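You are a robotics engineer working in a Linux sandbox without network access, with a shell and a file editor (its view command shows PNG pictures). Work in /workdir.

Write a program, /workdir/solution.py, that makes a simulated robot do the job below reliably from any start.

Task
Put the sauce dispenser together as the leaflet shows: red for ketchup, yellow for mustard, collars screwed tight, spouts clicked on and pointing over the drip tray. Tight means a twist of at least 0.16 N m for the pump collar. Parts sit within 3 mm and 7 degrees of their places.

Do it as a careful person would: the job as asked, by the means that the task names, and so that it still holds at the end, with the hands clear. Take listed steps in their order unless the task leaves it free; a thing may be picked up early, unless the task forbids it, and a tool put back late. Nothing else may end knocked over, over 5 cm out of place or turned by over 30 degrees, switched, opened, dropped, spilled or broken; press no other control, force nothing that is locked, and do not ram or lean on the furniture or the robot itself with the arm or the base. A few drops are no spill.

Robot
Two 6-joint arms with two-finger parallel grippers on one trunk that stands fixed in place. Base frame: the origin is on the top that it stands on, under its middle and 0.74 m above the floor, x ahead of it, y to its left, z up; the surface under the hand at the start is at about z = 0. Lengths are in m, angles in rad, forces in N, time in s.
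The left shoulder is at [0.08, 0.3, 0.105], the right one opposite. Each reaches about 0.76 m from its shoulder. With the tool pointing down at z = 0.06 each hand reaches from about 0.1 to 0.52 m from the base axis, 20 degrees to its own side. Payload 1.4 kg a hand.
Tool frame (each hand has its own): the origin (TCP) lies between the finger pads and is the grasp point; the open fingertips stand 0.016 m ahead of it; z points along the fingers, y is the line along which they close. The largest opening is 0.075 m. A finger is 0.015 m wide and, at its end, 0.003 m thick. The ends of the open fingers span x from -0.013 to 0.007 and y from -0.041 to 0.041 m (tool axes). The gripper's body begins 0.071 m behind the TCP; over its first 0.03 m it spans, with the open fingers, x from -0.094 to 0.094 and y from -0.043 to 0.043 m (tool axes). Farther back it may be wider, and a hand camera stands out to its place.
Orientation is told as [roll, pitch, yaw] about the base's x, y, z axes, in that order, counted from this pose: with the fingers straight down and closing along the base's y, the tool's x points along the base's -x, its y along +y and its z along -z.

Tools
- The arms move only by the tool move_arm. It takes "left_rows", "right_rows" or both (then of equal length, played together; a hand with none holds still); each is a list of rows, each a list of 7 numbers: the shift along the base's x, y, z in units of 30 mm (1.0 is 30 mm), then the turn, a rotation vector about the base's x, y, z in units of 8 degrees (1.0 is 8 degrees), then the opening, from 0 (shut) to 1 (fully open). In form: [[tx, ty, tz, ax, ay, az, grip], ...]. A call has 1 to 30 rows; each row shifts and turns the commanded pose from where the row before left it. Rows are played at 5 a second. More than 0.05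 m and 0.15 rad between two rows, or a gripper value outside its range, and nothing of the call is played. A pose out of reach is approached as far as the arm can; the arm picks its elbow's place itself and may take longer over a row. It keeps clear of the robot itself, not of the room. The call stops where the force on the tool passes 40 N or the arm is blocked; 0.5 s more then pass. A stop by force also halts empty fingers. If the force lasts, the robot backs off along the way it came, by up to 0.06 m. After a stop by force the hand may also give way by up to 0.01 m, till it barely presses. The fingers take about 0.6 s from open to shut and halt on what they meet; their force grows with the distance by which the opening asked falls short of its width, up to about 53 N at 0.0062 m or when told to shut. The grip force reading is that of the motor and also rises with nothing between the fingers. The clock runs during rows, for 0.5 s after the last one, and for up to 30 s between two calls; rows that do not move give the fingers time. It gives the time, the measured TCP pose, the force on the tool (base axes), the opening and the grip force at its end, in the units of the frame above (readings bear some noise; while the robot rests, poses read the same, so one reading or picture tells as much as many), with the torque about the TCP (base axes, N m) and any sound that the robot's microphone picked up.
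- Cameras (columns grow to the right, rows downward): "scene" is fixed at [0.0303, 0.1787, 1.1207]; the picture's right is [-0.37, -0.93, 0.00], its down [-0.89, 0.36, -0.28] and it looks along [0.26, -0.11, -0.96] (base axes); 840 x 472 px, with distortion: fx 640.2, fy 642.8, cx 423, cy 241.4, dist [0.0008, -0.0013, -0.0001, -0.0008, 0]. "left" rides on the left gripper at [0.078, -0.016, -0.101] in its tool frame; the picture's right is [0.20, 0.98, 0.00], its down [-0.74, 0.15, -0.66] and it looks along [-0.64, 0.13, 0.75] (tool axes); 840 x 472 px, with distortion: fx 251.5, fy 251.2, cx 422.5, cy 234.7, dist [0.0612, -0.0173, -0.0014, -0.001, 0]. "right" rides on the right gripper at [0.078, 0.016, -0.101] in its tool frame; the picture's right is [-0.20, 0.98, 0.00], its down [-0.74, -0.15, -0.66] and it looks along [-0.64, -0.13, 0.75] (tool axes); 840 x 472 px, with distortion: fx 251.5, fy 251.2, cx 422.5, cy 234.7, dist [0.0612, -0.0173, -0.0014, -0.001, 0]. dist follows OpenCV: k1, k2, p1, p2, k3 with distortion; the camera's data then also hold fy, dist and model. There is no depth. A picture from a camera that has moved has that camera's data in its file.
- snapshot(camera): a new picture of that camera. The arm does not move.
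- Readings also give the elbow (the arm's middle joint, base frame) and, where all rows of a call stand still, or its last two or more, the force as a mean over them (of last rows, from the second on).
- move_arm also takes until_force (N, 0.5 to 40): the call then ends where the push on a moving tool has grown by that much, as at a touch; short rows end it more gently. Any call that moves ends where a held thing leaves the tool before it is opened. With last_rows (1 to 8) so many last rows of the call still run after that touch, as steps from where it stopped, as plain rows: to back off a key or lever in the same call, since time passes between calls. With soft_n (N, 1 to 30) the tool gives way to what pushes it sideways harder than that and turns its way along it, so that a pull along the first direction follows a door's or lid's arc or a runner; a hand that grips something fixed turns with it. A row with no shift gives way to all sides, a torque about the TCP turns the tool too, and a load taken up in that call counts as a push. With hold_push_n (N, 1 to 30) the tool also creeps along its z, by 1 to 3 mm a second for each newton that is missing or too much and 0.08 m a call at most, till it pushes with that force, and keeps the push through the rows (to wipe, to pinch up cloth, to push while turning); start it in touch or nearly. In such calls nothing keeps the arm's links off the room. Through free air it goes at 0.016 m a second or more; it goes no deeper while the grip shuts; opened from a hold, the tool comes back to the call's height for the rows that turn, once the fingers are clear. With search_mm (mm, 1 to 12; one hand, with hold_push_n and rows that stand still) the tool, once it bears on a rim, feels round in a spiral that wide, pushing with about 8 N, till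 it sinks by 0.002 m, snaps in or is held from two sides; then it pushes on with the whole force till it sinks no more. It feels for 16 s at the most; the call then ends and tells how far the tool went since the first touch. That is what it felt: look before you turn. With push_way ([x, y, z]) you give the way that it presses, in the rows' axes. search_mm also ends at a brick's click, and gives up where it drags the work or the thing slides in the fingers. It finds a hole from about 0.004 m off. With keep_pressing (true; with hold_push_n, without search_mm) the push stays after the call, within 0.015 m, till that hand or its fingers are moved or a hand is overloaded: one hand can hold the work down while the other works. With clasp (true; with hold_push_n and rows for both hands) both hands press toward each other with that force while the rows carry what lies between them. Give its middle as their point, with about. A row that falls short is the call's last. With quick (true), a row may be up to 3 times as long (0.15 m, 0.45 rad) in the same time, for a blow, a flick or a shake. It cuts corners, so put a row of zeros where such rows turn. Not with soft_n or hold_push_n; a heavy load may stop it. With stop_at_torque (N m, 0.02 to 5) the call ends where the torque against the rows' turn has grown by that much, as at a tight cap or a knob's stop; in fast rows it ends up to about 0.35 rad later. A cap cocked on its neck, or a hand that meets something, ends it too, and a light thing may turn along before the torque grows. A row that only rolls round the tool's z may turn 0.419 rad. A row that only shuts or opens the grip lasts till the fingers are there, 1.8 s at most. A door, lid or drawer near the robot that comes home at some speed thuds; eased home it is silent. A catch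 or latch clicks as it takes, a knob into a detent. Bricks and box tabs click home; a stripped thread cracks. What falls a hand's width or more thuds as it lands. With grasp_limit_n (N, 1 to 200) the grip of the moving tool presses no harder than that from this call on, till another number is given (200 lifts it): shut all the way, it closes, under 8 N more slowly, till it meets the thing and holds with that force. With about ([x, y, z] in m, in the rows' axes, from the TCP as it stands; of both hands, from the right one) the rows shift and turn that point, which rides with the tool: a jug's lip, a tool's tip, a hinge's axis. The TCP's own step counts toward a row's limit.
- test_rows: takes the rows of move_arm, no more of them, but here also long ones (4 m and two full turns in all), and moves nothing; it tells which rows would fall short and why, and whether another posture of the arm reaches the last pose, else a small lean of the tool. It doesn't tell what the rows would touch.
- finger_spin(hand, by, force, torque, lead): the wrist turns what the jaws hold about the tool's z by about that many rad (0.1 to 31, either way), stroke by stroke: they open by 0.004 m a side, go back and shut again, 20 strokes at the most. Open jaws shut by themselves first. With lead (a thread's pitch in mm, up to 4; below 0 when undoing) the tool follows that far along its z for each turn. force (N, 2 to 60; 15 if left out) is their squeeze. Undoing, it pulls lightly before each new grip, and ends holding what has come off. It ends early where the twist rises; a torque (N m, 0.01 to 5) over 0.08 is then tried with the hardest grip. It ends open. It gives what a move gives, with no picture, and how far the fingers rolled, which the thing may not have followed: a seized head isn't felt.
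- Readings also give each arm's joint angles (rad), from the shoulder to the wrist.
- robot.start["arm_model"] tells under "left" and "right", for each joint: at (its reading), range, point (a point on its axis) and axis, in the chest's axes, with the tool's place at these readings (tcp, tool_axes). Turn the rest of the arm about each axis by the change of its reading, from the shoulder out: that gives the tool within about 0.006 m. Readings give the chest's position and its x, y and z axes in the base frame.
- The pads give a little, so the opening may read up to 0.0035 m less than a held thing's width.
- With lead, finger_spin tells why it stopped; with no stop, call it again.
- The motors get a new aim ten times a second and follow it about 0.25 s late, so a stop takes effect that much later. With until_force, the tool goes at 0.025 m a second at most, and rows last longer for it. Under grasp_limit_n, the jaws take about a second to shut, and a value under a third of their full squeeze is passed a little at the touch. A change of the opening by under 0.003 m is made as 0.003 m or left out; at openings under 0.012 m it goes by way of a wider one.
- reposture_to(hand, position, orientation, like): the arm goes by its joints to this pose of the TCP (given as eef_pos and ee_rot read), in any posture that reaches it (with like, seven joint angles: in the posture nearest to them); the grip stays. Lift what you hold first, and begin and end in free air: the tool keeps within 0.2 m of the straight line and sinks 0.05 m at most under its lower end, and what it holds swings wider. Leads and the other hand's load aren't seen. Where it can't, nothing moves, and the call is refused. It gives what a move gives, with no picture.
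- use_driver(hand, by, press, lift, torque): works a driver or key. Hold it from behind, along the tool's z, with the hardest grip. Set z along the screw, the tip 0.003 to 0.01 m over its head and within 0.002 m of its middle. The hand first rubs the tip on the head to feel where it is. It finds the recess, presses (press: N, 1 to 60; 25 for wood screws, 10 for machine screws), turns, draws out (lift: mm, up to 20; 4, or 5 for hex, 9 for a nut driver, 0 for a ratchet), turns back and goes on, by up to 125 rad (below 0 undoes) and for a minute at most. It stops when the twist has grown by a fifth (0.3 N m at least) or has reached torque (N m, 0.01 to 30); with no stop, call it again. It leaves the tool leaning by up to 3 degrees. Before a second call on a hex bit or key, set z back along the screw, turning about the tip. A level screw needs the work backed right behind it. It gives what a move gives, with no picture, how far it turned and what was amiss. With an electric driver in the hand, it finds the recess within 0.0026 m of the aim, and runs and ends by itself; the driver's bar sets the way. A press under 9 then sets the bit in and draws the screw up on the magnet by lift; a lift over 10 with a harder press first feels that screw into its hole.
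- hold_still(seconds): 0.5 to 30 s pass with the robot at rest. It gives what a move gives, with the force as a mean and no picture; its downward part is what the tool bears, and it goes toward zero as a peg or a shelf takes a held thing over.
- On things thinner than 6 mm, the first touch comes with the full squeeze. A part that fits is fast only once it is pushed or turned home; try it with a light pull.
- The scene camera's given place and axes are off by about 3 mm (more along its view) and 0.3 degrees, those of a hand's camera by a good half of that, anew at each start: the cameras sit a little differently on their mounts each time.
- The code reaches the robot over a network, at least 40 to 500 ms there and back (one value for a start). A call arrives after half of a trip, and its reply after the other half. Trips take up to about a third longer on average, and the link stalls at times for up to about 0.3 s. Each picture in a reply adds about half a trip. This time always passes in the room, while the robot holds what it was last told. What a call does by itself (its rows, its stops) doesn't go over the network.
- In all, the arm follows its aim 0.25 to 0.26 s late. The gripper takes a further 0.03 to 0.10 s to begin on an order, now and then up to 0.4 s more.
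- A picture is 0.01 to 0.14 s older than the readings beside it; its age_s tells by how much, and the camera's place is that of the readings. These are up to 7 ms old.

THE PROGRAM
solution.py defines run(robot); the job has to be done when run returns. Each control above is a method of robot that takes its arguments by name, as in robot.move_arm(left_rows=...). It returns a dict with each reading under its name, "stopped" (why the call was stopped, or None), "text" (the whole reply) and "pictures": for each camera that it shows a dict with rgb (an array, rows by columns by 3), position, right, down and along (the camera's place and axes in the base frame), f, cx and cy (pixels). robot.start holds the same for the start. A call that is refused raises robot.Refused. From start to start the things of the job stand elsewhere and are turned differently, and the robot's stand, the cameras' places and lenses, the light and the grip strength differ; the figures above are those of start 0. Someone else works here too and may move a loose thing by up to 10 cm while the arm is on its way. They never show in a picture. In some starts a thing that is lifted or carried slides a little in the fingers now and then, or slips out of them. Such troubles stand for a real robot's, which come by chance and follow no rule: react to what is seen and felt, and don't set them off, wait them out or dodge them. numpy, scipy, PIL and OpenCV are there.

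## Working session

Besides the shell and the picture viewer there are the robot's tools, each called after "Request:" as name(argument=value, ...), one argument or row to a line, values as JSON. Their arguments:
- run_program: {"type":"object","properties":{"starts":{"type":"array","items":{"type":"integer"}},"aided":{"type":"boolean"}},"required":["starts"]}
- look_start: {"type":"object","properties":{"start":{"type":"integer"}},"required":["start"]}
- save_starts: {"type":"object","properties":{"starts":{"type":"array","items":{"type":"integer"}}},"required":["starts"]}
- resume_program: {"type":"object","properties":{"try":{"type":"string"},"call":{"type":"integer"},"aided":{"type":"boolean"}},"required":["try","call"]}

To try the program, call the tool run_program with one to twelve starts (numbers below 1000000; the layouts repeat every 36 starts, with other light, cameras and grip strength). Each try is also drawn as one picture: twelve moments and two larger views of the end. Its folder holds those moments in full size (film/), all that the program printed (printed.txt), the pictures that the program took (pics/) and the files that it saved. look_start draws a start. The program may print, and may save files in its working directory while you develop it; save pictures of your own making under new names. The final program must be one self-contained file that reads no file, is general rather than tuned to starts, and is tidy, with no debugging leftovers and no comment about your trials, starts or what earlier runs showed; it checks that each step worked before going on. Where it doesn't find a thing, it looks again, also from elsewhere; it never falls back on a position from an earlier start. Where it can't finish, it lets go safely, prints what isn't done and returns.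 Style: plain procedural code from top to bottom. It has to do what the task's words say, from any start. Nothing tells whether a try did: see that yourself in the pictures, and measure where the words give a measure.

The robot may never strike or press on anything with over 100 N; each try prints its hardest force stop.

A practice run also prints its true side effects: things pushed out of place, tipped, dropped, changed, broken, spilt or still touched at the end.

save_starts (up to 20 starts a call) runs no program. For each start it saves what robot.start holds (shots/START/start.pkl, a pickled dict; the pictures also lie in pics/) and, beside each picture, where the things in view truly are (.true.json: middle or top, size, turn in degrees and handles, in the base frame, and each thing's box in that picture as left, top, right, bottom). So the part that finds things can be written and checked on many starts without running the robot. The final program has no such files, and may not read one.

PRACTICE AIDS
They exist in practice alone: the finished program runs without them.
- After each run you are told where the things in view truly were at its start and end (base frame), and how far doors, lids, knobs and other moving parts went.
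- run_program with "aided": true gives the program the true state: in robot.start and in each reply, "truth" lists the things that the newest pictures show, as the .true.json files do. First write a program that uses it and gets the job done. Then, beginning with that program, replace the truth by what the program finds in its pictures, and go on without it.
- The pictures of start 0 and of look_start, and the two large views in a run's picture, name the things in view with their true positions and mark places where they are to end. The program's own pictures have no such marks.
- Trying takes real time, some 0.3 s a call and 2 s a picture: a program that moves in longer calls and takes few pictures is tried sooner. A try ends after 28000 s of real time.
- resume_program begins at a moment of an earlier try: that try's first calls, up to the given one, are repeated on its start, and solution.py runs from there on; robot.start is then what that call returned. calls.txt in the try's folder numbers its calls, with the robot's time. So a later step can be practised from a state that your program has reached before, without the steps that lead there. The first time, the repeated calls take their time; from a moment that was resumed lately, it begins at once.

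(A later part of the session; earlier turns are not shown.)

```bash
cd /workdir && head -c 29000 src/j_handle.py
```

```text
# ---------------------------------------------------------------- picking up and setting down

class Setback(Exception):
    """Something didn't go as planned; the step is taken up again."""


def need(condition, trouble):
    if not condition:
        raise Setback(trouble)


def go_to(hand, tool):
    """Travels to a tool pose. What pictures told of the arm's error doesn't hold there."""
    S.slack[hand] = np.eye(4)
    take_readings(S.reply)
    arrived = travel(hand, joints_for(hand, tool))
    if S.held[hand]:
        need(holding(hand), f"the {S.held[hand].kind} slipped out of the fingers")
    need(arrived, "no free way for the arm")


def add_slack(view, correction):
    """Corrects where the picture's camera, and with it the hand, is believed to be."""
    hand = view.camera
    S.slack[hand], view.T = correction @ S.slack[hand], correction @ view.T
    if S.held[hand]:
        S.held[hand].T = correction @ S.held[hand].T


def see_loose(hand, thing, lift=1.5):
    """Finds the thing in the hand's picture. Gives how far from its supposed place it is.

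    lift: by how many mm the hand's height over the table is in doubt.
    """
    view, before, floor = look(hand), thing.T, lowest(thing)
    if floor > 3.5 * MM and thing.kind != "ball":
        score = match = fit_near(view, thing, before, before, [3, 3, 3, 3, 3, 2 if thing.kind in HEADINGS else 0.01])
    else:
        mask_known([view], thing)
        thing.T = climb([view], thing, before)
        match = fit_resting(view, thing, before, lift)
        score = evidence([view], thing, thing.T)[0]
        level = shift(z=floor - lowest(thing))
        add_slack(view, level)
        thing.T = level @ thing.T
    log("  loose", thing.kind, round(score, 2), round(match, 2), difference(thing.T, before)[:3] / MM, "err", terr(thing))  #DEV
    mark("loose", view)  #DEV
    if match < 0.3 or (score < 0.2 and match < 0.7):
        S.ghosts.append((thing.kind, before[:3, 3]))
        lose(thing)
        raise Setback(f"the {thing.kind} is no longer where it was")
    return norm(thing.T[:3, 3] - before[:3, 3])


def holding(hand):
    return S.opening[hand] > max(PARTS[S.held[hand].kind].width - 5 * MM, 0.8 * MM)


def fit_held(view):
    """The pose near the believed one that lays the held part best over the picture, and how well it does."""
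    thing, tool = S.held[view.camera], tool_now(view.camera)
    along = np.cross(tool[:3, 1], thing.T[:3, 2])
    grip = pose(tool[:3, 3], np.array([along, tool[:3, 1], np.cross(along, tool[:3, 1])]).T / [norm(along), 1, norm(along)])
    believed, fits = thing.T, []
    for drop in (0,) if thing.kind == "tray" else (0, 3, 6, 10):
        thing.T = shift(z=-drop * MM) @ believed
        motion, match = refit(view, [thing], grip, PARTS[thing.kind].slop, np.zeros(6), 0 if drop or thing.kind in SHINY else 0.5)
        fits.append((motion @ thing.T, match - bool(drop) * (0.15 if thing.kind in SHINY else 0.04)))
    thing.T = believed
    return max(fits, key=lambda fit: fit[1])


def check_held(view, just_lifted=False):
    """Measures how the part sits in the fingers. Later on, it counts as slid only if that fits the picture clearly better."""
    thing, tool = S.held[view.camera], tool_now(view.camera)
    need(holding(view.camera), f"the {thing.kind} slipped out of the fingers")
    before = refine(view, [thing], tool, [0.3] * 6, reaches=(2, 2))[1]
    for gain in (-1 if just_lifted else 0.1, 0.04, 0.04):
        T, match = fit_held(view)
        D.held = f"held {before:.2f} {match:.2f} {difference(T @ inv(thing.in_hand), tool) / [MM, MM, MM, DEG, DEG, DEG]}" if gain != 0.04 else D.held  #DEV
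        if match < before + gain:
            break
        log("    slid?", round(before, 2), round(match, 2), difference(T, thing.T) / [MM, MM, MM, DEG, DEG, DEG]) if gain > 0 else mark("held", view)  #DEV
        thing.T, thing.in_hand, before = T, inv(tool) @ T, match
    need(before > 0.3, f"the {thing.kind} doesn't sit in the fingers as it should")


def touch_table(hand):
    """Feels for the table with the fingertips, and corrects the hand's believed height by it."""
    tips = np.vstack([(FINGER_HULLS[0][:4] + [0, S.opening[hand] / 2, 0]) * [1, side, 1] for side in (-1, 1)])

    def height():
        return apply(tool_now(hand), tips)[:, 2].min()

    D.sunk = []  #DEV
    if not sink(hand, lambda: height() < -8 * MM) and height() < 5 * MM:
        log("  touched", D.sunk, round(height() / MM, 1), "slack", round(S.slack[hand][2, 3] / MM, 1))  #DEV
        S.slack[hand] = shift(z=-height()) @ S.slack[hand]


def squeezed(hand, thing, hold):
    """The thing's pose in the tool's frame once the pads have centred it and laid it flat."""
    in_hand = inv(tool_now(hand)) @ thing.T
    grip = shift(*(in_hand @ hold)[:3, 3])
    twist = np.cross((in_hand @ hold)[:3, 1], [0, 1, 0]) * (thing.kind != "ball")
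    twist -= in_hand[:3, 2] * (twist @ in_hand[:3, 2]) * (thing.kind != "tray")
    return nudged(grip, np.r_[0, -grip[1, 3], 0, twist]) @ inv(grip) @ in_hand


def lift_clear(hand):
    """Lifts what the hand holds off the table, or out of its place in the dispenser."""
    thing = S.held[hand]
    rise = approach_height(thing.kind) - thing.T[2, 3] if lowest(thing) > 20 * MM else 0
    return glide(hand, shift(z=max(rise, LIFT)) @ tool_now(hand))


def pick(plan):
    """Takes the thing and lifts it. Its frame is then the one that it is to have at the plan's goal."""
    hand, thing, how = plan.hand, plan.thing, PARTS[plan.thing.kind]
    hold, S.plan = inv(thing.T) @ plan.take, plan
    log("PICK", thing.kind, hand, round(plan.cost, 2), "tilt", round(np.arccos(-plan.take[2, 2]) / DEG), round(np.arccos(-plan.put[2, 2]) / DEG), "at", thing.T[:2, 3], "to", plan.goal[:3, 3], "lying" * int(lying(thing.T)))  #DEV
    park(OTHER[hand])
    set_grip(hand, how.opening)
    go_to(hand, plan.take @ shift(z=-BACK_OFF))
    need(see_loose(hand, thing) < 20 * MM, f"the {thing.kind} has been moved")
    settle(hand, thing.T @ hold @ shift(z=-BACK_OFF), 4 * MM)
    need(glide(hand, thing.T @ hold @ shift(z=-3 * MM)), f"the hand can't get to the {thing.kind}")
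    feel = thing.kind == "ball" and lowest(thing) < 3.5 * MM
    if feel:
        touch_table(hand)
    need(see_loose(hand, thing, 0.01 if feel else 1.5) < 12 * MM, f"the {thing.kind} has been moved")
    settle(hand, thing.T @ hold)
    log("  miss", difference(thing.T @ hold, tool_now(hand))[:3] / MM)  #DEV
    need(norm(difference(thing.T @ hold, tool_now(hand))[:3]) < 4 * MM, f"the hand can't get to the {thing.kind}")
    set_grip(hand, 0, how.force)
    thing.in_hand, thing.state, S.held[hand] = squeezed(hand, thing, hold), "held", thing
    need(holding(hand) and S.opening[hand] < how.width + 4 * MM, f"the fingers missed the {thing.kind}")
    lift_clear(hand)
    need(holding(hand), f"the {thing.kind} slipped out of the fingers")
    if thing.kind != "ball":
        check_held(look(hand), just_lifted=True)
    log("  lifted", round(S.opening[hand] / MM, 1), D.held, "err", terr(thing))  #DEV
    thing.in_hand = thing.in_hand @ hold @ inv(plan.put) @ plan.goal
    take_readings(S.reply)


def sink(hand, done, steps=10):
    """Lets the hand down by the shoulder alone, a little at a time. True once done(), False if it meets something."""
    resync(hand)
    command, lever, stalls = S.q[hand] + DROOP, -jacobian(hand, np.zeros(3))[2, 1], 0
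    for _ in range(steps):
        if done() or stalls == 2:
            break
        before = tool_now(hand)[2, 3]
        command[1] = S.q[hand][1] + DROOP[1] + FRICTION[1] + 0.011 + 0.008 * stalls
        moved = send(hand, [command] * 2) and before - tool_now(hand)[2, 3] > lever * (0.003 + 0.003 * stalls)
        stalls = 0 if moved else stalls + 1 if S.synced[hand] else 2
        D.sunk.append(round(float(tool_now(hand)[2, 3] / MM), 1))  #DEV
    reached = done()
    relax(hand)
    return reached


def back_off(hand):
    away = tool_now(hand) @ shift(z=-BACK_OFF)
    return glide(hand, away) or glide(hand, shift(z=BACK_OFF) @ tool_now(hand))


def let_go(hand):
    thing = S.held[hand]
    set_grip(hand, PARTS[thing.kind].opening)
    thing.state, S.held[hand] = "loose", None
    back_off(hand)


def set_down(hand, spot):
    thing = S.held[hand]
    go_to(hand, shift(z=LIFT) @ spot @ inv(thing.in_hand))
    if thing.kind != "ball":
        check_held(look(hand))
    over = shift(z=7 * MM) @ spot @ inv(thing.in_hand)
    glide(hand, over)
    settle(hand, over, 2 * MM)
    D.sunk = []  #DEV
    sink(hand, lambda: lowest(thing) < -8 * MM)
    log("  set down", D.sunk, thing.T[:3, 3])  #DEV
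    let_go(hand)
    thing.T = nudged(spot, difference(thing.T, spot) * [1, 1, 0, 0, 0, 1])


def put_aside(hand):
    """Sets what the hand holds down on the table, as it is held."""
    thing = S.held[hand]
    lift_clear(hand)
    ways = [(*ways_to_hold(hand, thing, spot, LIFT, inv(thing.in_hand)[None]), spot) for spot in free_spots(thing)]
    need(ways, f"no room to set the {thing.kind} down")
    cost, tool, spot = min(ways, key=lambda way: way[0][0])
    need(np.isfinite(cost[0]), f"no room to set the {thing.kind} down")
    thing.in_hand = inv(tool[0]) @ spot
    set_down(hand, spot)


# ---------------------------------------------------------------- fitting a part

def seat_of(kind, place):
    return PLACES[place] @ shift(z=PARTS[kind].seat)


def fitted(kind, place):
    return next((t for t in S.things if t.state == "fitted" and t.kind == kind and t.place == place), None)


def past_held(view):
    """The picture without the pixels at and near what its hand holds."""
    thing, mask = S.held[view.camera], view.robot.astype(np.uint8)
    for pixels in silhouettes(view, thing.kind, thing.T) if thing else []:
        paint(mask, pixels)
    return SimpleNamespace(**{**vars(view), "robot": cv2.dilate(mask, np.ones((5, 5))) > 0})


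def take_bearings(hand, place, but=None):
    """Looks, and corrects the hand's believed pose by the dispenser in the picture."""
    view = look(hand)
    frame = S.dispenser.T @ PLACES[place] @ shift(z=0.1 * (place != "front"))
    undo = inv(S.slack[hand])
    add_slack(view, undo)
    marks = [S.dispenser] + [t for t in S.things if t.state == "fitted" and t.kind in ("barrel", "collar") and t is not but]
    motion, match = refit(past_held(view), marks, frame, [4, 4, 3, 0.5, 0.5, 0.7], difference(undo @ frame, frame))
    add_slack(view, inv(motion))
    D.bear = f"bear {match:.2f} {difference(motion @ frame, frame) / [MM, MM, MM, DEG, DEG, DEG]}"  #DEV
    if match < 0.45:
        mark("nobearing", view)  #DEV
        log(D.bear)  #DEV
        S.slack[hand] = np.eye(4)
        lose(S.dispenser)
        raise Setback("the dispenser is no longer where it was")
    return view


def find_mouth(view, kind, place):
    """The pose in which a part just meets its place: over the barrel's bore, or over the top of the rod."""
    mouth = S.dispenser.T @ PLACES[place] @ shift(z=PARTS[kind].entry)
    if kind in ("collar", "spout"):
        plunger, upright = fitted("plunger", place), S.dispenser.T @ seat_of("plunger", place)
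        fit_near(view, plunger, upright, upright, [0.6, 0.6, 0.3, 1.5, 1.5, 0.01], 0.4)
        mouth[:2, 3] = apply(plunger.T, POINTS["plunger"].max(0) * [0, 0, 1])[:2]
        log("  rod", (mouth[:2, 3] - upright[:2, 3]) / MM)  #DEV
    return mouth


def sinking_slope(hand):
    """The way that the held part's foot takes when the shoulder alone moves, for each unit of height."""
    arc = jacobian(hand, S.held[hand].in_hand[:3, 3])[:3, 1]
    return arc / arc[2]


def line_up(hand, place, goal):
    """Brings the held part to a little over the goal, from where the shoulder alone will take it there."""
    thing = S.held[hand]
    tilt, spin = {"tray": (0.06, 0.09), "spout": (0.015, 0.03)}.get(thing.kind, (0.015, 0.003))
    within = np.clip(0.35 * PARTS[thing.kind].capture, 0.45 * MM, 1 * MM)

    def state():
        slope, weights = sinking_slope(hand), np.diag([1, 1, 0.2, tilt, tilt, spin])
        weights[:2, 2] = -slope[:2]
        over = shift(*slope * 4.5 * MM) @ goal
        error = weights @ difference(over, thing.T)
        return over, weights, max(norm(error[:2]) / within, norm(error[2:]) / (0.9 * MM))

    trims = 0  #DEV
    for looks in range(8):
        view = take_bearings(hand, place)
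        if thing.kind not in SHINY:
            check_held(view)
        if state()[2] < 1 + 0.1 * looks:
            break
        S.synced[hand] &= looks % 3 != 2
        for _ in range(4):
            over, weights, miss = state()
            if miss < 0.9:
                break
            trims += 1  #DEV
            if norm(over[:3, 3] - thing.T[:3, 3]) > 8 * MM:
                glide(hand, over @ inv(thing.in_hand))
            else:
                trim(hand, over @ inv(thing.in_hand), thing.in_hand[:3, 3], weights)
    mark("hover", view)  #DEV
    log("  lined", looks, trims, round(state()[2], 1), D.bear, D.held, "rel", rel_err(thing))  #DEV
    need(holding(hand), f"the {thing.kind} slipped out of the fingers")
    need(state()[2] < 3, f"the {thing.kind} can't be lined up")


def search(hand):
    """Feels round in a spiral till the held part sinks into its hole."""
    take_readings(S.robot.move_arm(**{hand + "_rows": [[0.0] * 6 + [S.grip[hand]]] * 5}, hold_push_n=5, search_mm=7, push_way=[0, 0, -1]))
    S.command, S.synced = dict(S.q), dict.fromkeys(SIDE, False)


def come_down(hand, place, goal):
    """Takes the held part straight over the goal and lines it up there."""
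    thing = S.held[hand]
    if thing.kind == "collar":
        settle(hand, shift(z=thing.T[2, 3] - goal[2, 3]) @ goal @ inv(thing.in_hand), 3 * MM)
    glide(hand, shift(z=9 * MM) @ goal @ inv(thing.in_hand))
    line_up(hand, place, goal)


def enter(hand, place, view, mouth, depth):
    """Feels the held part into the mouth. Each miss narrows down how wrong the pictures are, and so the next aim."""
    thing = S.held[hand]
    capture, random = PARTS[thing.kind].capture, np.random.default_rng(0)
    ray = (mouth[:3, 3] - view.T[:3, 3]) / norm(mouth[:3, 3] - view.T[:3, 3])
    errors = (0.7 * random.standard_t(4, (1500, 3)) + 1.3 * random.standard_t(4, (1500, 1)) * ray) * MM
    odds, aim = np.ones(len(errors)), np.zeros(3)

    def inside():
        return thing.T[2, 3] < mouth[2, 3] + aim[2] - depth

    for _ in range(9):
        log("  high", D.bear, D.held, "rel", rel_err(thing), "aim", aim / MM)  #DEV
        come_down(hand, place, shift(*aim) @ mouth)
        D.sunk = []  #DEV
        above, slope = thing.T[:3, 3] - mouth[:3, 3], sinking_slope(hand)
        entered = sink(hand, inside)
        met = above + slope * (thing.T[2, 3] - mouth[2, 3] - above[2])
        log("  sunk", entered, D.sunk, (thing.T[:3, 3] - mouth[:3, 3]) / MM, met / MM)  #DEV
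        if not entered and thing.kind == "spring":
            search(hand)
            entered = inside()
            log("  searched", entered, (thing.T[:3, 3] - mouth[:3, 3]) / MM, rel_err(thing))  #DEV
        if entered:
            return aim * [1, 1, 0]
        true = met + errors
        odds *= (0.1 + ramp(norm(true[:, :2], axis=1) / capture, 0.6, 1.2)) / (1 + ((true[:, 2] + 0.7 * MM) / (1.5 * MM)) ** 2) ** 2
        chances = (norm(errors[:300, None, :2] - errors[:, :2], axis=2) < capture) @ odds
        aim = -np.r_[errors[chances.argmax(), :2], odds @ errors[:, 2] / odds.sum()]
        glide(hand, shift(z=16 * MM) @ tool_now(hand))
        check_held(take_bearings(hand, place))
    raise Setback(f"the {thing.kind} won't go into its place")


def lower(hand, goal):
    """Lowers the held part to the goal in short steps. Gives how far above it the part is stopped."""
    thing = S.held[hand]
    for _ in range(12):
        height = thing.T[2, 3] - goal[2, 3]
        step = min(height, 12 * MM)
        if height < 1.5 * MM:
            break
        glide(hand, shift(z=height - step) @ goal @ inv(thing.in_hand), 5 * MM)
        if thing.T[2, 3] - goal[2, 3] > height - 0.3 * step:
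            break
    log("  lowered", (thing.T[:3, 3] - goal[:3, 3]) / MM, S.reply[hand + "_force"])  #DEV
    return thing.T[2, 3] - goal[2, 3]


def push_command(hand, point, force):
    """The change of the joint commands that makes a point of the tool push down with the force."""
    return -force * jacobian(hand, point)[2] / STIFFNESS


def lay_in(hand, place):
    """Dips the tray's far front corner into the recess, slides it into the recess's corner and lays the tray flat."""
    tray, recess = S.held[hand], S.dispenser.T @ PLACES[place]
    far = -np.sign(inv(tray.in_hand)[0, 3])

    def at(toward_corner, height, dip):
        return recess @ shift(far * toward_corner * MM, -toward_corner * MM, height * MM) @ turn("x", 6 * DEG * dip) @ turn("y", far * 2 * DEG * dip)

    come_down(hand, place, at(-3.5, PARTS["tray"].entry / MM, 1))
    D.sunk = []  #DEV
    sink(hand, lambda: tray.T[2, 3] < 7 * MM)
    log("  sunk", D.sunk, (inv(recess) @ tray.T)[:3, 3] / MM, rel_err(tray))  #DEV
    for start, end in (((-3.5, 11, 1), (5, 8, 1)), ((5, 8, 1), (4, 2, 0)), ((4, 2, 0), (-1, 2, 0))):
        path = joints_for(hand, at(*np.linspace(start, end, 7).T) @ inv(tray.in_hand))
        resync(hand)
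        send(hand, leading(hand, path) + push_command(hand, np.zeros(3), 1.5))
        log("  slid", difference(inv(recess) @ tray.T, np.eye(4)) / [MM, MM, MM, DEG, DEG, DEG], S.reply[hand + "_force"])  #DEV
        mark("slid", look(hand)), log("    ", rel_err(tray), brief(truth_of(tray)))  #DEV
    relax(hand)


def click_on(hand):
    """Presses the spout down, harder and harder, till it clicks."""
    foot, snaps = S.held[hand].in_hand[:3, 3], S.snaps
    for force in (3, 6, 9, 12, 15, 18, 21, 25, 29):
        down = np.linalg.solve(jacobian(hand, foot), [0, 0, -3 * MM, 0, 0, 0])
        resync(hand)
        send(hand, [S.q[hand] + DROOP + push_command(hand, foot, force) + down + (abs(down) > 0.002) * np.sign(down) * FRICTION] * 2)
        log("  press", force, S.reply[hand + "_force"], round(S.held[hand].T[2, 3] / MM, 1))  #DEV
        if S.snaps > snaps:
            break
    relax(hand)
    need(S.snaps > snaps, "the spout doesn't click on")


def check_seated(hand, thing, place):
    """Looks whether the part that was let go is in its place."""
    view = take_bearings(hand, place)
    seat = S.dispenser.T @ seat_of(thing.kind, place)
    if thing.kind in SHINY:
        barrel = fitted("barrel", place)
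        match = refine(view, [barrel], barrel.T, [0.5] * 6, reaches=(2, 2))[1]
        log("  mouth", round(match, 2), D.bear)  #DEV
        mark("seated", view)  #DEV
        need(match > 0.4, f"the {thing.kind} didn't drop into the barrel")
        return
    thing.T = start = shift(z=9 * MM) @ seat if thing.kind == "collar" else seat
    tilt = 5 if thing.kind == "collar" else 2
    match = fit_near(view, thing, start, start, [1.5, 1.5, 3, tilt, tilt, 2 if thing.kind in HEADINGS else 0.01])
    off = difference(thing.T, start)
    log("  seated", round(match, 2), off / [MM, MM, MM, DEG, DEG, DEG], D.bear, brief(truth_of(thing)))  #DEV
    mark("seated", view)  #DEV
    rise = (apply(thing.T, POINTS[thing.kind]) - apply(start, POINTS[thing.kind]))[:, 2].max()
    need(match > 0.4 and norm(off[:2]) < 4 * MM and rise < (6 if thing.kind == "collar" else 4) * MM, f"the {thing.kind} isn't in its place")


def fit(hand, place):
    thing = S.held[hand]
    how = PARTS[thing.kind]
    go_to(hand, S.dispenser.T @ PLACES[place] @ shift(z=approach_height(thing.kind)) @ inv(thing.in_hand))
    view = take_bearings(hand, place)
    if thing.kind != "ball":
        check_held(view)
    mark("high", view)  #DEV
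    if thing.kind == "tray":
        lay_in(hand, place)
    elif thing.kind == "ball":
        come_down(hand, place, S.dispenser.T @ PLACES[place] @ shift(z=how.entry))
    else:
        aim = enter(hand, place, view, find_mouth(view, thing.kind, place), 6.5 * MM)
        if thing.kind == "collar":
            aim = enter(hand, place, view, S.dispenser.T @ PLACES[place] @ shift(z=FLANGE_TOP), 4.5 * MM)
        need(lower(hand, shift(*aim) @ S.dispenser.T @ PLACES[place] @ shift(z=how.release)) < 8 * MM, f"the {thing.kind} jams")
    if thing.kind == "spout":
        click_on(hand)
    let_go(hand)
    if thing.kind in SHINY:
        thing.T = S.dispenser.T @ seat_of(thing.kind, place)
    check_seated(hand, thing, place)
    if thing.kind != "collar":
        thing.T = S.dispenser.T @ seat_of(thing.kind, place)
    thing.state, thing.place, thing.seat = "fitted", place, inv(S.dispenser.T) @ thing.T


# ---------------------------------------------------------------- screwing a collar down

SCREW_OPENING, PITCH = 68 * MM, 3 * MM


def plan_strokes(collar, place):
    """The hand, the hold and the angles about the neck that give a long stroke."""
    angles, best = np.arange(-360, 360, 5) * DEG, None
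    low, high = (S.dispenser.T @ seat_of("collar", place) @ shift(z=z) @ turn("z", angles[:72]) for z in (0, 11 * MM))
    for hand in SIDE:
        for hold in PARTS["collar"].holds:
            cost = np.max([strain(hand, tools, SCREW_OPENING, collar) for tools in (low @ hold, high @ hold)], axis=0)
            cost = np.tile(cost, 2)
            for count in (25, 21, 17, 13, 9, 6):
                worst = np.lib.stride_tricks.sliding_window_view(cost, count).max(1)
                total = worst.min() + 25 / count + 0.5 * np.arccos(-hold[2, 2]) ** 2
                if np.isfinite(total) and (best is None or total < best.cost):
                    best = SimpleNamespace(cost=total, hand=hand, hold=hold, angles=angles[worst.argmin():][:count])
    need(best, "no hand can turn the collar")
    return best


def is_tight(hand, hold):
    """Twists the collar with a firm grip and about 0.5 N m. True if it doesn't give way."""
    set_grip(hand, 0, 35)
    for _ in range(4):
        before = tool_now(hand)
        neck = shift(*(before @ inv(hold))[:3, 3])
        resync(hand)
        if not send(hand, leading(hand, joints_for(hand, neck @ turn("z", [-0.065]) @ inv(neck) @ before))):
            break
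        gave, twist = -difference(tool_now(hand), before)[5], S.reply[hand + "_torque"][2]
        log("  twist", round(gave, 3), twist)  #DEV
        if gave < 0.008 and twist > 0.42:
            return True
        if gave > 0.045:
            break
    return False


def screw_down(place):
    """Turns the collar clockwise in strokes. The light grip is a clutch: it slips rather than strip the thread."""
    collar = fitted("collar", place)
    plan = plan_strokes(collar, place)
    hand, angles = plan.hand, plan.angles
    log("SCREW", hand, round(np.arccos(-plan.hold[2, 2]) / DEG), angles[[0, -1]] / DEG, round(plan.cost, 2))  #DEV
    seat = S.dispenser.T @ seat_of("collar", place)

    def upright():
        return shift(z=max(collar.T[2, 3] - seat[2, 3], 0)) @ seat

    def tools(angles):
        return upright() @ turn("z", angles) @ plan.hold

    def measure():
        view, before = take_bearings(hand, place, collar), collar.T
        match = fit_near(view, collar, upright(), upright(), [0.5, 0.5, 2, 1, 1, 0.01])
        mark("screw", view)  #DEV
        log("  collar", round(match, 2), round((collar.T[2, 3] - seat[2, 3]) / MM, 1), D.bear[:9], brief(truth_of(collar)))  #DEV
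        collar.T = collar.T if match > 0.35 else before
        collar.seat = inv(S.dispenser.T) @ collar.T
        need(match > 0.35, "the collar can't be seen on its neck")
        return collar.T[2, 3] - seat[2, 3]

    park(OTHER[hand])
    set_grip(hand, SCREW_OPENING)
    half = len(angles) // 2
    go_to(hand, tools(angles[half]) @ shift(z=-BACK_OFF))
    measure()
    need(glide(hand, tools(angles[half])), "the hand can't get to the collar")
    back, smooth, tight = angles[half:], True, False
    for stroke in range(int(2000 * DEG / np.ptp(angles))):
        follow(hand, joints_for(hand, tools(back[1::2])))
        if stroke % 3 == 0:
            settle(hand, tools(angles[-1]), 3 * MM)
            measure()
        settle(hand, tools(angles[-1]), 1.5 * MM)
        set_grip(hand, 0, 12)
        need(abs(S.opening[hand] - PARTS["collar"].width) < 5 * MM, "the fingers missed the collar")
        if not smooth or collar.T[2, 3] - seat[2, 3] < 2.5 * MM:
            tight = is_tight(hand, plan.hold)
            if tight:
                break
            set_grip(hand, 0, 12)
        resync(hand)
        smooth = send(hand, leading(hand, joints_for(hand, tools(angles[-2::-1]))) + push_command(hand, np.zeros(3), 3))
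        smooth = smooth and S.reply[hand + "_torque"][2] < 0.2
        log("  stroke", round(S.reply[hand + "_grasp_force"], 1), S.reply[hand + "_torque"], S.reply[hand + "_force"])  #DEV
        relax(hand)
        set_grip(hand, SCREW_OPENING)
        collar.T, back = shift(z=-PITCH * np.ptp(angles) / (2 * np.pi)) @ collar.T, angles
    relax(hand)
    set_grip(hand, SCREW_OPENING)
    follow(hand, joints_for(hand, tools(angles[-2:half - 1:-1] if tight else angles[1:half + 1])))
    back_off(hand)
    need(tight and measure() < 4 * MM, "the collar isn't screwed down tight")
    collar.T, collar.seat = seat, seat_of("collar", place)
```

```bash
cd /workdir && tail -c +29001 src/j_handle.py; cat src/k_job.py; cat dev.py; cat build.py
```

```text
# ---------------------------------------------------------------- the job

STEPS = [("tray", "front")] + [(kind, place) for kind in ("barrel", "ball", "spring", "plunger", "collar", "spout")
                               for place in ("red", "yellow")]


def still_missing():
    return [thing for thing in S.missing if thing.kind != "rest"]


def scene_views():
    """Pictures of the scene camera with the arms parked in two ways, so that they hide nothing in both."""
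    views = []
    for swing in (-0.15, 1.0):
        for hand in SIDE:
            park(hand, (swing, swing + 0.3, swing - 0.3))
        views.append(look("scene"))
        mark("scene", views[-1])  #DEV
    return views


def look_around(views):
    """Looks all round both arms with the hand cameras till nothing is missing."""
    for swing in (0, -0.8, 0.8, -1.6, 1.6, -2.2):
        for hand in SIDE:
            if not still_missing():
                return
            S.slack[hand] = np.eye(4)
            poses = shift(*base_of(hand)) @ turn("z", swing * SIDE[hand]) @ shift(np.array([0.26, 0.2, 0.15]), 0, 0.25)
            q = joints_for(hand, poses @ turn("y", -20 * DEG) @ DOWN)
            q = q[joint_room(q) > 0.05]
            q = q[clearance(hand, q, FULL_OPENING) > 25 * MM]
            if len(q) and park(OTHER[hand]) and travel(hand, q[0]):
                views.append(look(hand))
                mark("around", views[-1])  #DEV
                update_map(views)


def survey():
    """Maps the table and calibrates the arms."""
    views = [view_of("scene", S.robot.start["pictures"]["scene"])]
    for hand in SIDE:
        travel(hand, np.r_[S.q[hand][0], TUCKED[1:]])
    views += scene_views()
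    update_map(views)
    need(all(thing is not S.dispenser for thing in S.missing), "the dispenser is nowhere to be seen")
    map_room(views)
    views = calibrate(views)
    for thing in loose("ball") + loose("spring"):
        lose(thing, may_lie=False)
    update_map(views)
    look_around(views)
    map_room(views)
    for view in views:  #DEV
        mark("survey", view)  #DEV
    log("SURVEY", [(t.kind, terr(t)) for t in S.things if terr(t) is None or norm(terr(t)[:2]) > 6], "missing", [t.kind for t in S.missing])  #DEV


def find_again():
    """Looks for what has gone missing: from above, from near where it was last seen, and all round."""
    views = scene_views()
    for thing in still_missing():
        place = middle_of(thing) * [1, 1, 0]
        hand = min(SIDE, key=lambda hand: abs(norm(place - base_of(hand)) - 0.35))
        S.slack[hand], wanted = np.eye(4), len(views) + 2
        for q in lookouts(hand, place) if thing.may_lie and park(OTHER[hand]) else []:
            if len(views) < wanted and travel(hand, q):
                views.append(look(hand))
                mark("again", views[-1])  #DEV
    update_map(views)
    look_around(views)
    return views


def parts_for(kind, place):
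    return [thing for thing in loose(kind) if thing.colour in (None, place)]


def bring(kind, place):
    """Picks up a part for the place, by way of a spot on the table if need be. Gives the hand that has it."""
    for _ in range(4):
        views = [look("scene")]
        update_map(views)
        if any(thing.kind in (kind, "dispenser") for thing in S.missing):
            views = find_again()
        if not parts_for(kind, place):
            S.ghosts = []
            update_map(views)
        need(parts_for(kind, place), f"the {kind} is nowhere to be seen")
        need(all(thing is not S.dispenser for thing in S.missing), "the dispenser is nowhere to be seen")
        S.slack = {hand: np.eye(4) for hand in SIDE}
        plan = plan_move(parts_for(kind, place), place)
        need(np.isfinite(plan.cost), f"no hand can reach the {kind}")
        pick(plan)
        if plan.direct:
            return plan.hand
        set_down(plan.hand, plan.goal)
    raise Setback(f"no hand can bring the {kind} to its place")


def recover():
    """Leaves both hands empty and clear of things."""
    for hand in SIDE:
        thing = S.held[hand]
        if thing and holding(hand):
            attempt(put_aside, hand)
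        if S.held[hand]:
            let_go(hand)
            lose(thing)
        elif clearance(hand, S.q[hand][None], S.opening[hand])[0] < 15 * MM:
            set_grip(hand, S.opening[hand] + 15 * MM * (S.grip[hand] == 0))
            back_off(hand)


def attempt(action, *arguments):
    """True if the action gets done."""
    try:
        action(*arguments)
        return True
    except (Setback, S.robot.Refused, np.linalg.LinAlgError) as trouble:
        print("Setback:", trouble)
        log("SETBACK", trouble)  #DEV
        return False


def do_step(kind, place):
    if not fitted(kind, place):
        fit(bring(kind, place), place)
    if kind == "collar":
        screw_down(place)


def carry_out(kind, place):
    """Does one step. After a setback it is tried again, by preference with another hold."""
    S.failed = []
    for _ in range(8):
        S.plan = None
        if attempt(do_step, kind, place):
            log("DONE", kind, place)  #DEV
            return True
        S.failed += [S.plan] if S.plan else []
        attempt(recover)
    return False


def run(robot):
    begin(robot)
    steps = list(STEPS)
    if attempt(survey):
        checkpoint(steps)  #DEV
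        while steps and carry_out(*steps[0]):
            steps.pop(0)
            checkpoint(steps)  #DEV
    for hand in SIDE:
        park(hand)
    print("Not done: " + ", ".join(f"{kind} ({place})" for kind, place in steps) if steps else "The dispenser is put together.")


# ================================================================ DEV
import sys as _sys, pickle as _pickle, copy as _copy, time as _time, traceback as _tb, os as _os
np.set_printoptions(precision=3, suppress=True, linewidth=200)
D = SimpleNamespace(held='', bear='', sunk=[], points=[], cands=[], found=lambda t, f: log('  found', t.kind, t.colour, np.round(sorted([x[0] for x in f])[::-1][:4], 2), t.T[:2, 3], 'err', terr(t)), calls=[], truth={}, out=None, views=[], n=0, t0=_time.process_time())
KIND = {'sauce dispenser': 'dispenser', 'drip tray': 'tray', 'pump barrel': 'barrel', 'valve ball': 'ball', 'pump spring': 'spring',
        'pump plunger': 'plunger', 'pump collar': 'collar', 'pump spout': 'spout', 'ball rest': 'rest'}


def log(*a):
    print(f"[{D.n} {getattr(S, 'reply', {}).get('time', 0):.0f}s]", *a, file=D.out or _sys.stdout, flush=True)


class Rec:
    def __init__(self, robot):
        self.r, self.start, self.Refused = robot, robot.start, robot.Refused
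        D.calls.append(('start', {}, robot.start))
        D.truth = robot.start.get('truth')

    def __getattr__(self, name):
        def call(**kw):
            try:
                r = getattr(self.r, name)(**kw)
            except self.Refused as e:
                log('REFUSED', name, e); D.calls.append((name, kw, str(e)))
                raise
            D.n += 1
            std = ('time', 'left_', 'right_', 'chest', 'left joints', 'right joints', 'truth')
            note = ' | '.join(l for l in r['text'].split('\n') if not l.startswith(std))
            if name != 'snapshot' and (note or r['stopped']):
                log('  NOTE', name, r['stopped'], note[:400])
            if r.get('truth') and name == 'snapshot':
                D.truth = r['truth']
            slim = dict(r)
            if r.get('pictures'):
                slim['pictures'] = {c: {k: (v if k != 'rgb' else D.n) for k, v in p.items()} for c, p in r['pictures'].items()}
            D.calls.append((name, kw, slim))
            return r
        return call


def true_things(truth=None):
    out = []
    for t in truth or D.truth or []:
        if t['name'] in KIND:
            k = KIND[t['name']]
            T = shift(*t['centre'][:2], t['foot_top_z'][0]) @ turn('z', t['yaw'] * DEG)
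            out.append((k, T @ shift(y=0.035) if k == 'spout' else T, t))
    return out


def truth_of(thing):
    c = [(norm(np.array(t['centre']) - middle_of(thing)), T, t) for k, T, t in true_things() if k == thing.kind]
    return min(c, key=lambda x: x[0])[2] if c else None


def brief(t):
    return t and (t['name'], t['centre'], t['yaw'], t['tilt'], t['foot_top_z'])


def mark(tag, view):
    """Keeps the program's belief at a picture, for drawing it later."""
    D.views.append(dict(tag=tag, n=view.n, camera=view.camera, T=view.T.copy(), f=view.f, centre=view.centre, dist=view.dist,
                        things=_copy.deepcopy(S.things), q=dict(S.q), opening=dict(S.opening), calibration=dict(S.calibration),
                        robot=np.packbits(view.robot), truth=D.truth, grip=dict(S.grip), held={h: bool(t) for h, t in S.held.items()},
                        extra={k: _copy.deepcopy(getattr(S, k)) for k in ('scene_error', 'slack')}))


def terr(thing):
    t = truth_of(thing)
    if not t:
        return None
    e = (middle_of(thing) - t['centre']) / MM
    if thing.kind in HEADINGS:
        period = 360 if thing.kind in ('spout', 'dispenser') else 180
        e = np.r_[e, (heading(thing.T) / DEG - t['yaw'] + period / 2) % period - period / 2]
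    return e.round(1)


def rel_err(thing):
    e, d = terr(thing), terr(S.dispenser)
    return None if e is None or d is None else ((e[:3] - d[:3]).round(1), truth_of(thing)['tilt'])


def checkpoint(steps):
    state = {k: v for k, v in vars(S).items() if k not in ('robot', 'reply')}
    state['room'] = np.packbits(S.room == 0)
    D.points.append((D.n, list(steps), _copy.deepcopy(state)))
    dump()


def dump():
    _pickle.dump(dict(calls=D.calls, views=D.views, points=D.points, first=getattr(D, 'first', None)), open('log.pkl', 'wb'))


_run = run


def run(robot):
    D.out = open('dbg.txt', 'w')
    robot = Rec(robot)
    try:
        if RESUME:
            resumed(robot, *RESUME)
        else:
            _run(robot)
    except Exception:
        log(_tb.format_exc())
        print(_tb.format_exc()[-600:])
    log('cpu', round(_time.process_time() - D.t0), 'rss', __import__('resource').getrusage(0).ru_maxrss // 1000)
    dump()


def resume(robot, run, n):
    """Takes up the state that an earlier try had at its checkpoint at call n."""
    lg = _pickle.load(open(f'/workdir/runs/{run}/log.pkl', 'rb'))
    D.first = lg.get('first') or lg['calls'][0][2]
    _, steps, state = [p for p in lg['points'] if p[0] == n][0]
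    S.failed = []
    vars(S).update(state)
    set_room(np.unpackbits(state['room']).reshape(MAP_SIZE) > 0)
    D.n, S.robot = n, robot
    take_readings(robot.start)
    return steps


def resumed(robot, run, n, then=None):
    steps = resume(robot, run, n)
    if then:
        return globals()[then](steps)
    while steps and carry_out(*steps[0]):
        steps.pop(0)
        checkpoint(steps)
    for hand in SIDE:
        park(hand)
    print('left', steps)
"""build.py final | dev [RUN CALL [function in exp.py]]"""
import sys,glob
def source(dev,resume=None):
    s=''.join(open(f).read() for f in sorted(glob.glob('/workdir/src/*.py')))
    if not dev: return ''.join(l for l in s.splitlines(True) if '#DEV' not in l)
    return s+open('/workdir/dev.py').read()+f'\nRESUME = {resume!r}\n'+(open('/workdir/exp.py').read() if resume and len(resume)>2 else '')
if __name__=='__main__':
    a=sys.argv[2:]
    s=source(sys.argv[1]=='dev',(a[0],int(a[1]),*a[2:]) if a else None); compile(s,'solution.py','exec')
    open('/workdir/solution.py','w').write(s); print(len(s.splitlines()),'lines')
```

```bash
cd /workdir && cat st.sh lv.sh ed.py why.py; for s in 1 6; do grep -E "twist|stroke|SCREW|collar 0" runs/022_start$s/dbg.txt | cut -c1-130 | tail -32; echo; done
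```

```text
#!/bin/bash
# st.sh RUNPREFIX : one line per start
for d in runs/$1_*; do
  echo "$(basename $d) $(tail -n1 $d/dbg.txt | cut -c1-40) done $(grep -c DONE $d/dbg.txt) | $(grep 'SETBACK\|Error' $d/dbg.txt | sed -E 's/^\[([0-9]+) [0-9]+s\] SETBACK (the )?/\1 /' | cut -c1-42 | head -${2:-8} | tr '\n' ';')"
done
#!/bin/bash
# lv.sh RUN FROM TO [exclude pattern]
awk -v a=$2 -v b=$3 '{n=substr($1,2)+0; if(n>=a&&n<=b) print}' runs/$1/dbg.txt | grep -v "${4:-  found}" | sed -E 's/array//g; s/ +/ /g; s/pump //' | cut -c1-190
def sub(f,a,b,n=1):
    import glob
    f=glob.glob('/workdir/src/'+f+'*')[0] if not f.endswith('.py') else '/workdir/'+f
    s=open(f).read(); assert s.count(a)==n,(f,a,s.count(a)); open(f,'w').write(s.replace(a,b))
def cut(f,a,b,new):
    """Replaces from a up to (not including) b; b None: to the end."""
    import glob
    f=glob.glob('/workdir/src/'+f+'*')[0] if not f.endswith('.py') else '/workdir/'+f
    s=open(f).read(); assert s.count(a)==1,(f,a,s.count(a)); i=s.index(a); j=len(s) if b is None else s.index(b,i+1)
    open(f,'w').write(s[:i]+new+s[j:])
from cp import *
D.out=open('/dev/null','w')
def why(t,T=None,top=3,holds=None,opening=None):
    how=PARTS[t.kind]; T=t.T if T is None else T; holds=how.holds if holds is None else holds
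    for hand in SIDE:
        tools=(T@how.alike[:,None]@holds).reshape(-1,4,4); op=opening or how.opening
        q=joints_for(hand,tools); room=joint_room(q); ok=room>0.035
        if not ok.any(): print(hand,'no reach',room.max().round(3)); continue
        tools,q=tools[ok],q[ok]; g=clearance(hand,q,op,t,at_work=True)
        g2=np.array([np.where(joint_room(qq)>.035,clearance(hand,np.nan_to_num(qq),o,t,at_work=True),-1) for qq,o in ((joints_for(hand,shift(z=LIFT)@tools),how.width),(joints_for(hand,tools@shift(z=-BACK_OFF)),op))])
        for i in np.argsort(-np.minimum(g,g2.min(0)))[:top]:
            c,r=arm_balls(hand,q[i],hand_balls(hand,op)); c,r=c[2:],r[2:]
            gs={'table':(c[:,2]-r)}
            for u in S.things:
                if u is not t: gs[u.kind+str(np.round(u.T[:2,3],2))]=distance_to(u.kind,apply(inv(u.T),c))-r
            th,S.things=S.things,[]; gs['room']=gap_to_things(c,r); S.things=th
            w=sorted(gs,key=lambda k:gs[k].min())[:2]
            print(hand,'tilt',round(np.arccos(-tools[i,2,2])/DEG),'q',q[i].round(1),'gap',(g[i]/MM).round(),(g2[:,i]/MM).round(),[(k,int(gs[k].argmin()+2-ARM_BALL_COUNT),round(gs[k].min()/MM)) for k in w])
if __name__=='__main__':
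    at(sys.argv[1],int(sys.argv[2]) if sys.argv[2]!='-' else None)
    for t in loose(sys.argv[3]): print(t.T[:2,3]); why(t)
    cv2.imwrite('v/a.png',roomimg()[:,:,::-1])
[562 791s]   twist 0.042 0.27
[563 792s]   twist 0.047 0.21
[565 799s]   stroke 10.9 [0.1, 0.09, 0.2] [4.1, 0.6, 3.7]
[574 814s]   twist 0.011 0.77
[575 815s]   twist 0.005 0.74
[580 822s]   collar 0.64 -0.2 bear 0.73 ('pump collar', [0.142, -0.022, 0.112], 70.0, 0, [0.092, 0.132])
[586 834s]   loose collar 0.42 0.78 [-4.062  1.384  0.   ] err [-6.3  2.   0. ]
[589 837s]   loose collar 0.6 0.76 [-0.649 -0.671  0.   ] err [-6.9  1.3  0. ]
[646 894s] SCREW right 12 [-10. 110.] 1.69
[651 905s]   collar 0.65 9.1 bear 0.77 ('pump collar', [0.262, -0.015, 0.121], -112.0, 0, [0.101, 0.141])
[657 913s]   collar 0.61 9.2 bear 0.67 ('pump collar', [0.262, -0.015, 0.121], -112.0, 0, [0.101, 0.141])
[660 923s]   stroke 8.7 [-0.03, 0.01, 0.09] [-2.3, -4.2, -0.1]
[668 941s]   stroke 15.4 [0.16, -0.11, 0.07] [-3.6, -3.7, 0.5]
[675 959s]   stroke 13.3 [0.12, -0.05, 0.05] [-2.6, -3.9, 0.4]
[681 969s]   collar 0.57 6.0 bear 0.70 ('pump collar', [0.262, -0.015, 0.118], -108.0, 0, [0.098, 0.138])
[684 978s]   stroke 10.6 [0.19, -0.01, 0.09] [-1.9, -4.5, 0.5]
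[691 996s]   stroke 8.3 [0.24, -0.09, 0.12] [-3.3, -4.1, -1.0]
[699 1014s]   stroke 11.3 [-0.16, 0.07, 0.09] [-2.0, -3.5, -0.9]
[705 1024s]   collar 0.68 3.1 bear 0.71 ('pump collar', [0.262, -0.015, 0.115], -104.0, 0, [0.095, 0.135])
[708 1033s]   stroke 11.4 [-0.17, 0.09, 0.06] [-1.4, -2.8, 0.7]
[717 1048s]   twist 0.059 0.12
[719 1055s]   stroke 13.6 [-0.07, -0.03, 0.1] [-2.9, -3.0, 0.1]
[731 1072s]   twist 0.055 0.1
[733 1079s]   stroke 13.4 [0.01, 0.03, 0.31] [-2.0, -3.1, 0.1]
[738 1088s]   collar 0.63 0.2 bear 0.67 ('pump collar', [0.262, -0.015, 0.112], -102.0, 0, [0.092, 0.132])
[743 1094s]   twist 0.032 0.31
[744 1095s]   twist 0.028 0.37
[745 1096s]   twist 0.03 0.36
[746 1097s]   twist 0.031 0.35
[748 1103s]   stroke 6.2 [0.1, 0.03, 0.04] [1.7, -1.9, -0.7]
[758 1120s]   twist 0.005 0.63
[763 1127s]   collar 0.7 0.6 bear 0.84 ('pump collar', [0.262, -0.015, 0.112], -112.0, 0, [0.092, 0.132])

[1574 2451s]   collar 0.59 -0.1 bear 0.93 ('pump collar', [0.309, 0.024, 0.112], -163.0, 0, [0.092, 0.132])
[1579 2457s]   twist 0.044 0.23
[1580 2459s]   twist 0.044 0.22
[1581 2460s]   twist 0.017 0.5
[1582 2460s]   twist 0.007 0.63
[1587 2468s]   collar 0.71 0.2 bear 0.75 ('pump collar', [0.309, 0.024, 0.112], -163.0, 0, [0.092, 0.132])
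[1593 2479s]   loose collar 0.01 0.32 [26.563 85.584 -0.   ] err [ 60.8 -32.  -92. ]
[1598 2484s]   loose collar 0.55 0.74 [-1.889  1.859  0.   ] err [-2.7  2.   0. ]
[1601 2487s]   loose collar 0.52 0.72 [-0.264  0.551  0.   ] err [-2.9  2.6  0. ]
[1637 2522s] SCREW left 12 [-315. -195.] 1.67
[1642 2535s]   collar 0.72 8.9 bear 0.66 ('pump collar', [0.189, 0.011, 0.121], -170.0, 0, [0.101, 0.141])
[1646 2541s]   collar 0.6 8.7 bear 0.75 ('pump collar', [0.189, 0.011, 0.121], -170.0, 0, [0.101, 0.141])
[1650 2551s]   stroke 13.7 [0.01, -0.05, 0.09] [-1.4, 1.8, 1.5]
[1658 2569s]   stroke 13.8 [0.07, 0.02, 0.08] [-1.7, 1.3, 0.8]
[1666 2587s]   stroke 11.4 [0.05, 0.09, 0.04] [-1.1, 2.3, 0.7]
[1671 2596s]   collar 0.64 4.9 bear 0.74 ('pump collar', [0.189, 0.011, 0.118], -165.0, 0, [0.098, 0.138])
[1675 2606s]   stroke 11.2 [0.06, 0.02, 0.13] [-2.5, 2.3, 0.1]
[1683 2624s]   stroke 8.6 [0.03, 0.01, 0.07] [-2.3, 1.4, 0.6]
[1693 2644s]   stroke 8.8 [-0.06, -0.09, 0.08] [-3.3, 1.6, 0.2]
[1698 2652s]   collar 0.61 2.0 bear 0.75 ('pump collar', [0.189, 0.011, 0.115], -162.0, 0, [0.095, 0.135])
[1703 2658s]   twist 0.065 0.09
[1705 2665s]   stroke 12.9 [0.08, 0.05, 0.09] [-2.0, 2.5, 0.2]
[1713 2678s]   twist 0.063 0.1
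[1715 2685s]   stroke 13.0 [0.08, 0.06, 0.06] [-1.7, 1.5, -0.1]
[1724 2700s]   twist 0.062 0.12
[1726 2706s]   stroke 13.2 [-0.08, -0.11, 0.22] [-1.9, 1.6, 0.3]
[1731 2715s]   collar 0.59 -0.8 bear 0.74 ('pump collar', [0.189, 0.011, 0.112], -153.0, 0, [0.092, 0.132])
[1736 2721s]   twist 0.052 0.25
[1738 2727s]   stroke 0.6 [0.14, -0.07, 0.05] [-0.7, -2.5, -0.5]
[1748 2744s]   twist 0.013 0.56
[1749 2745s]   twist 0.002 0.72
[1754 2752s]   collar 0.64 0.1 bear 0.79 ('pump collar', [0.189, 0.011, 0.112], -170.0, 0, [0.092, 0.132])
```

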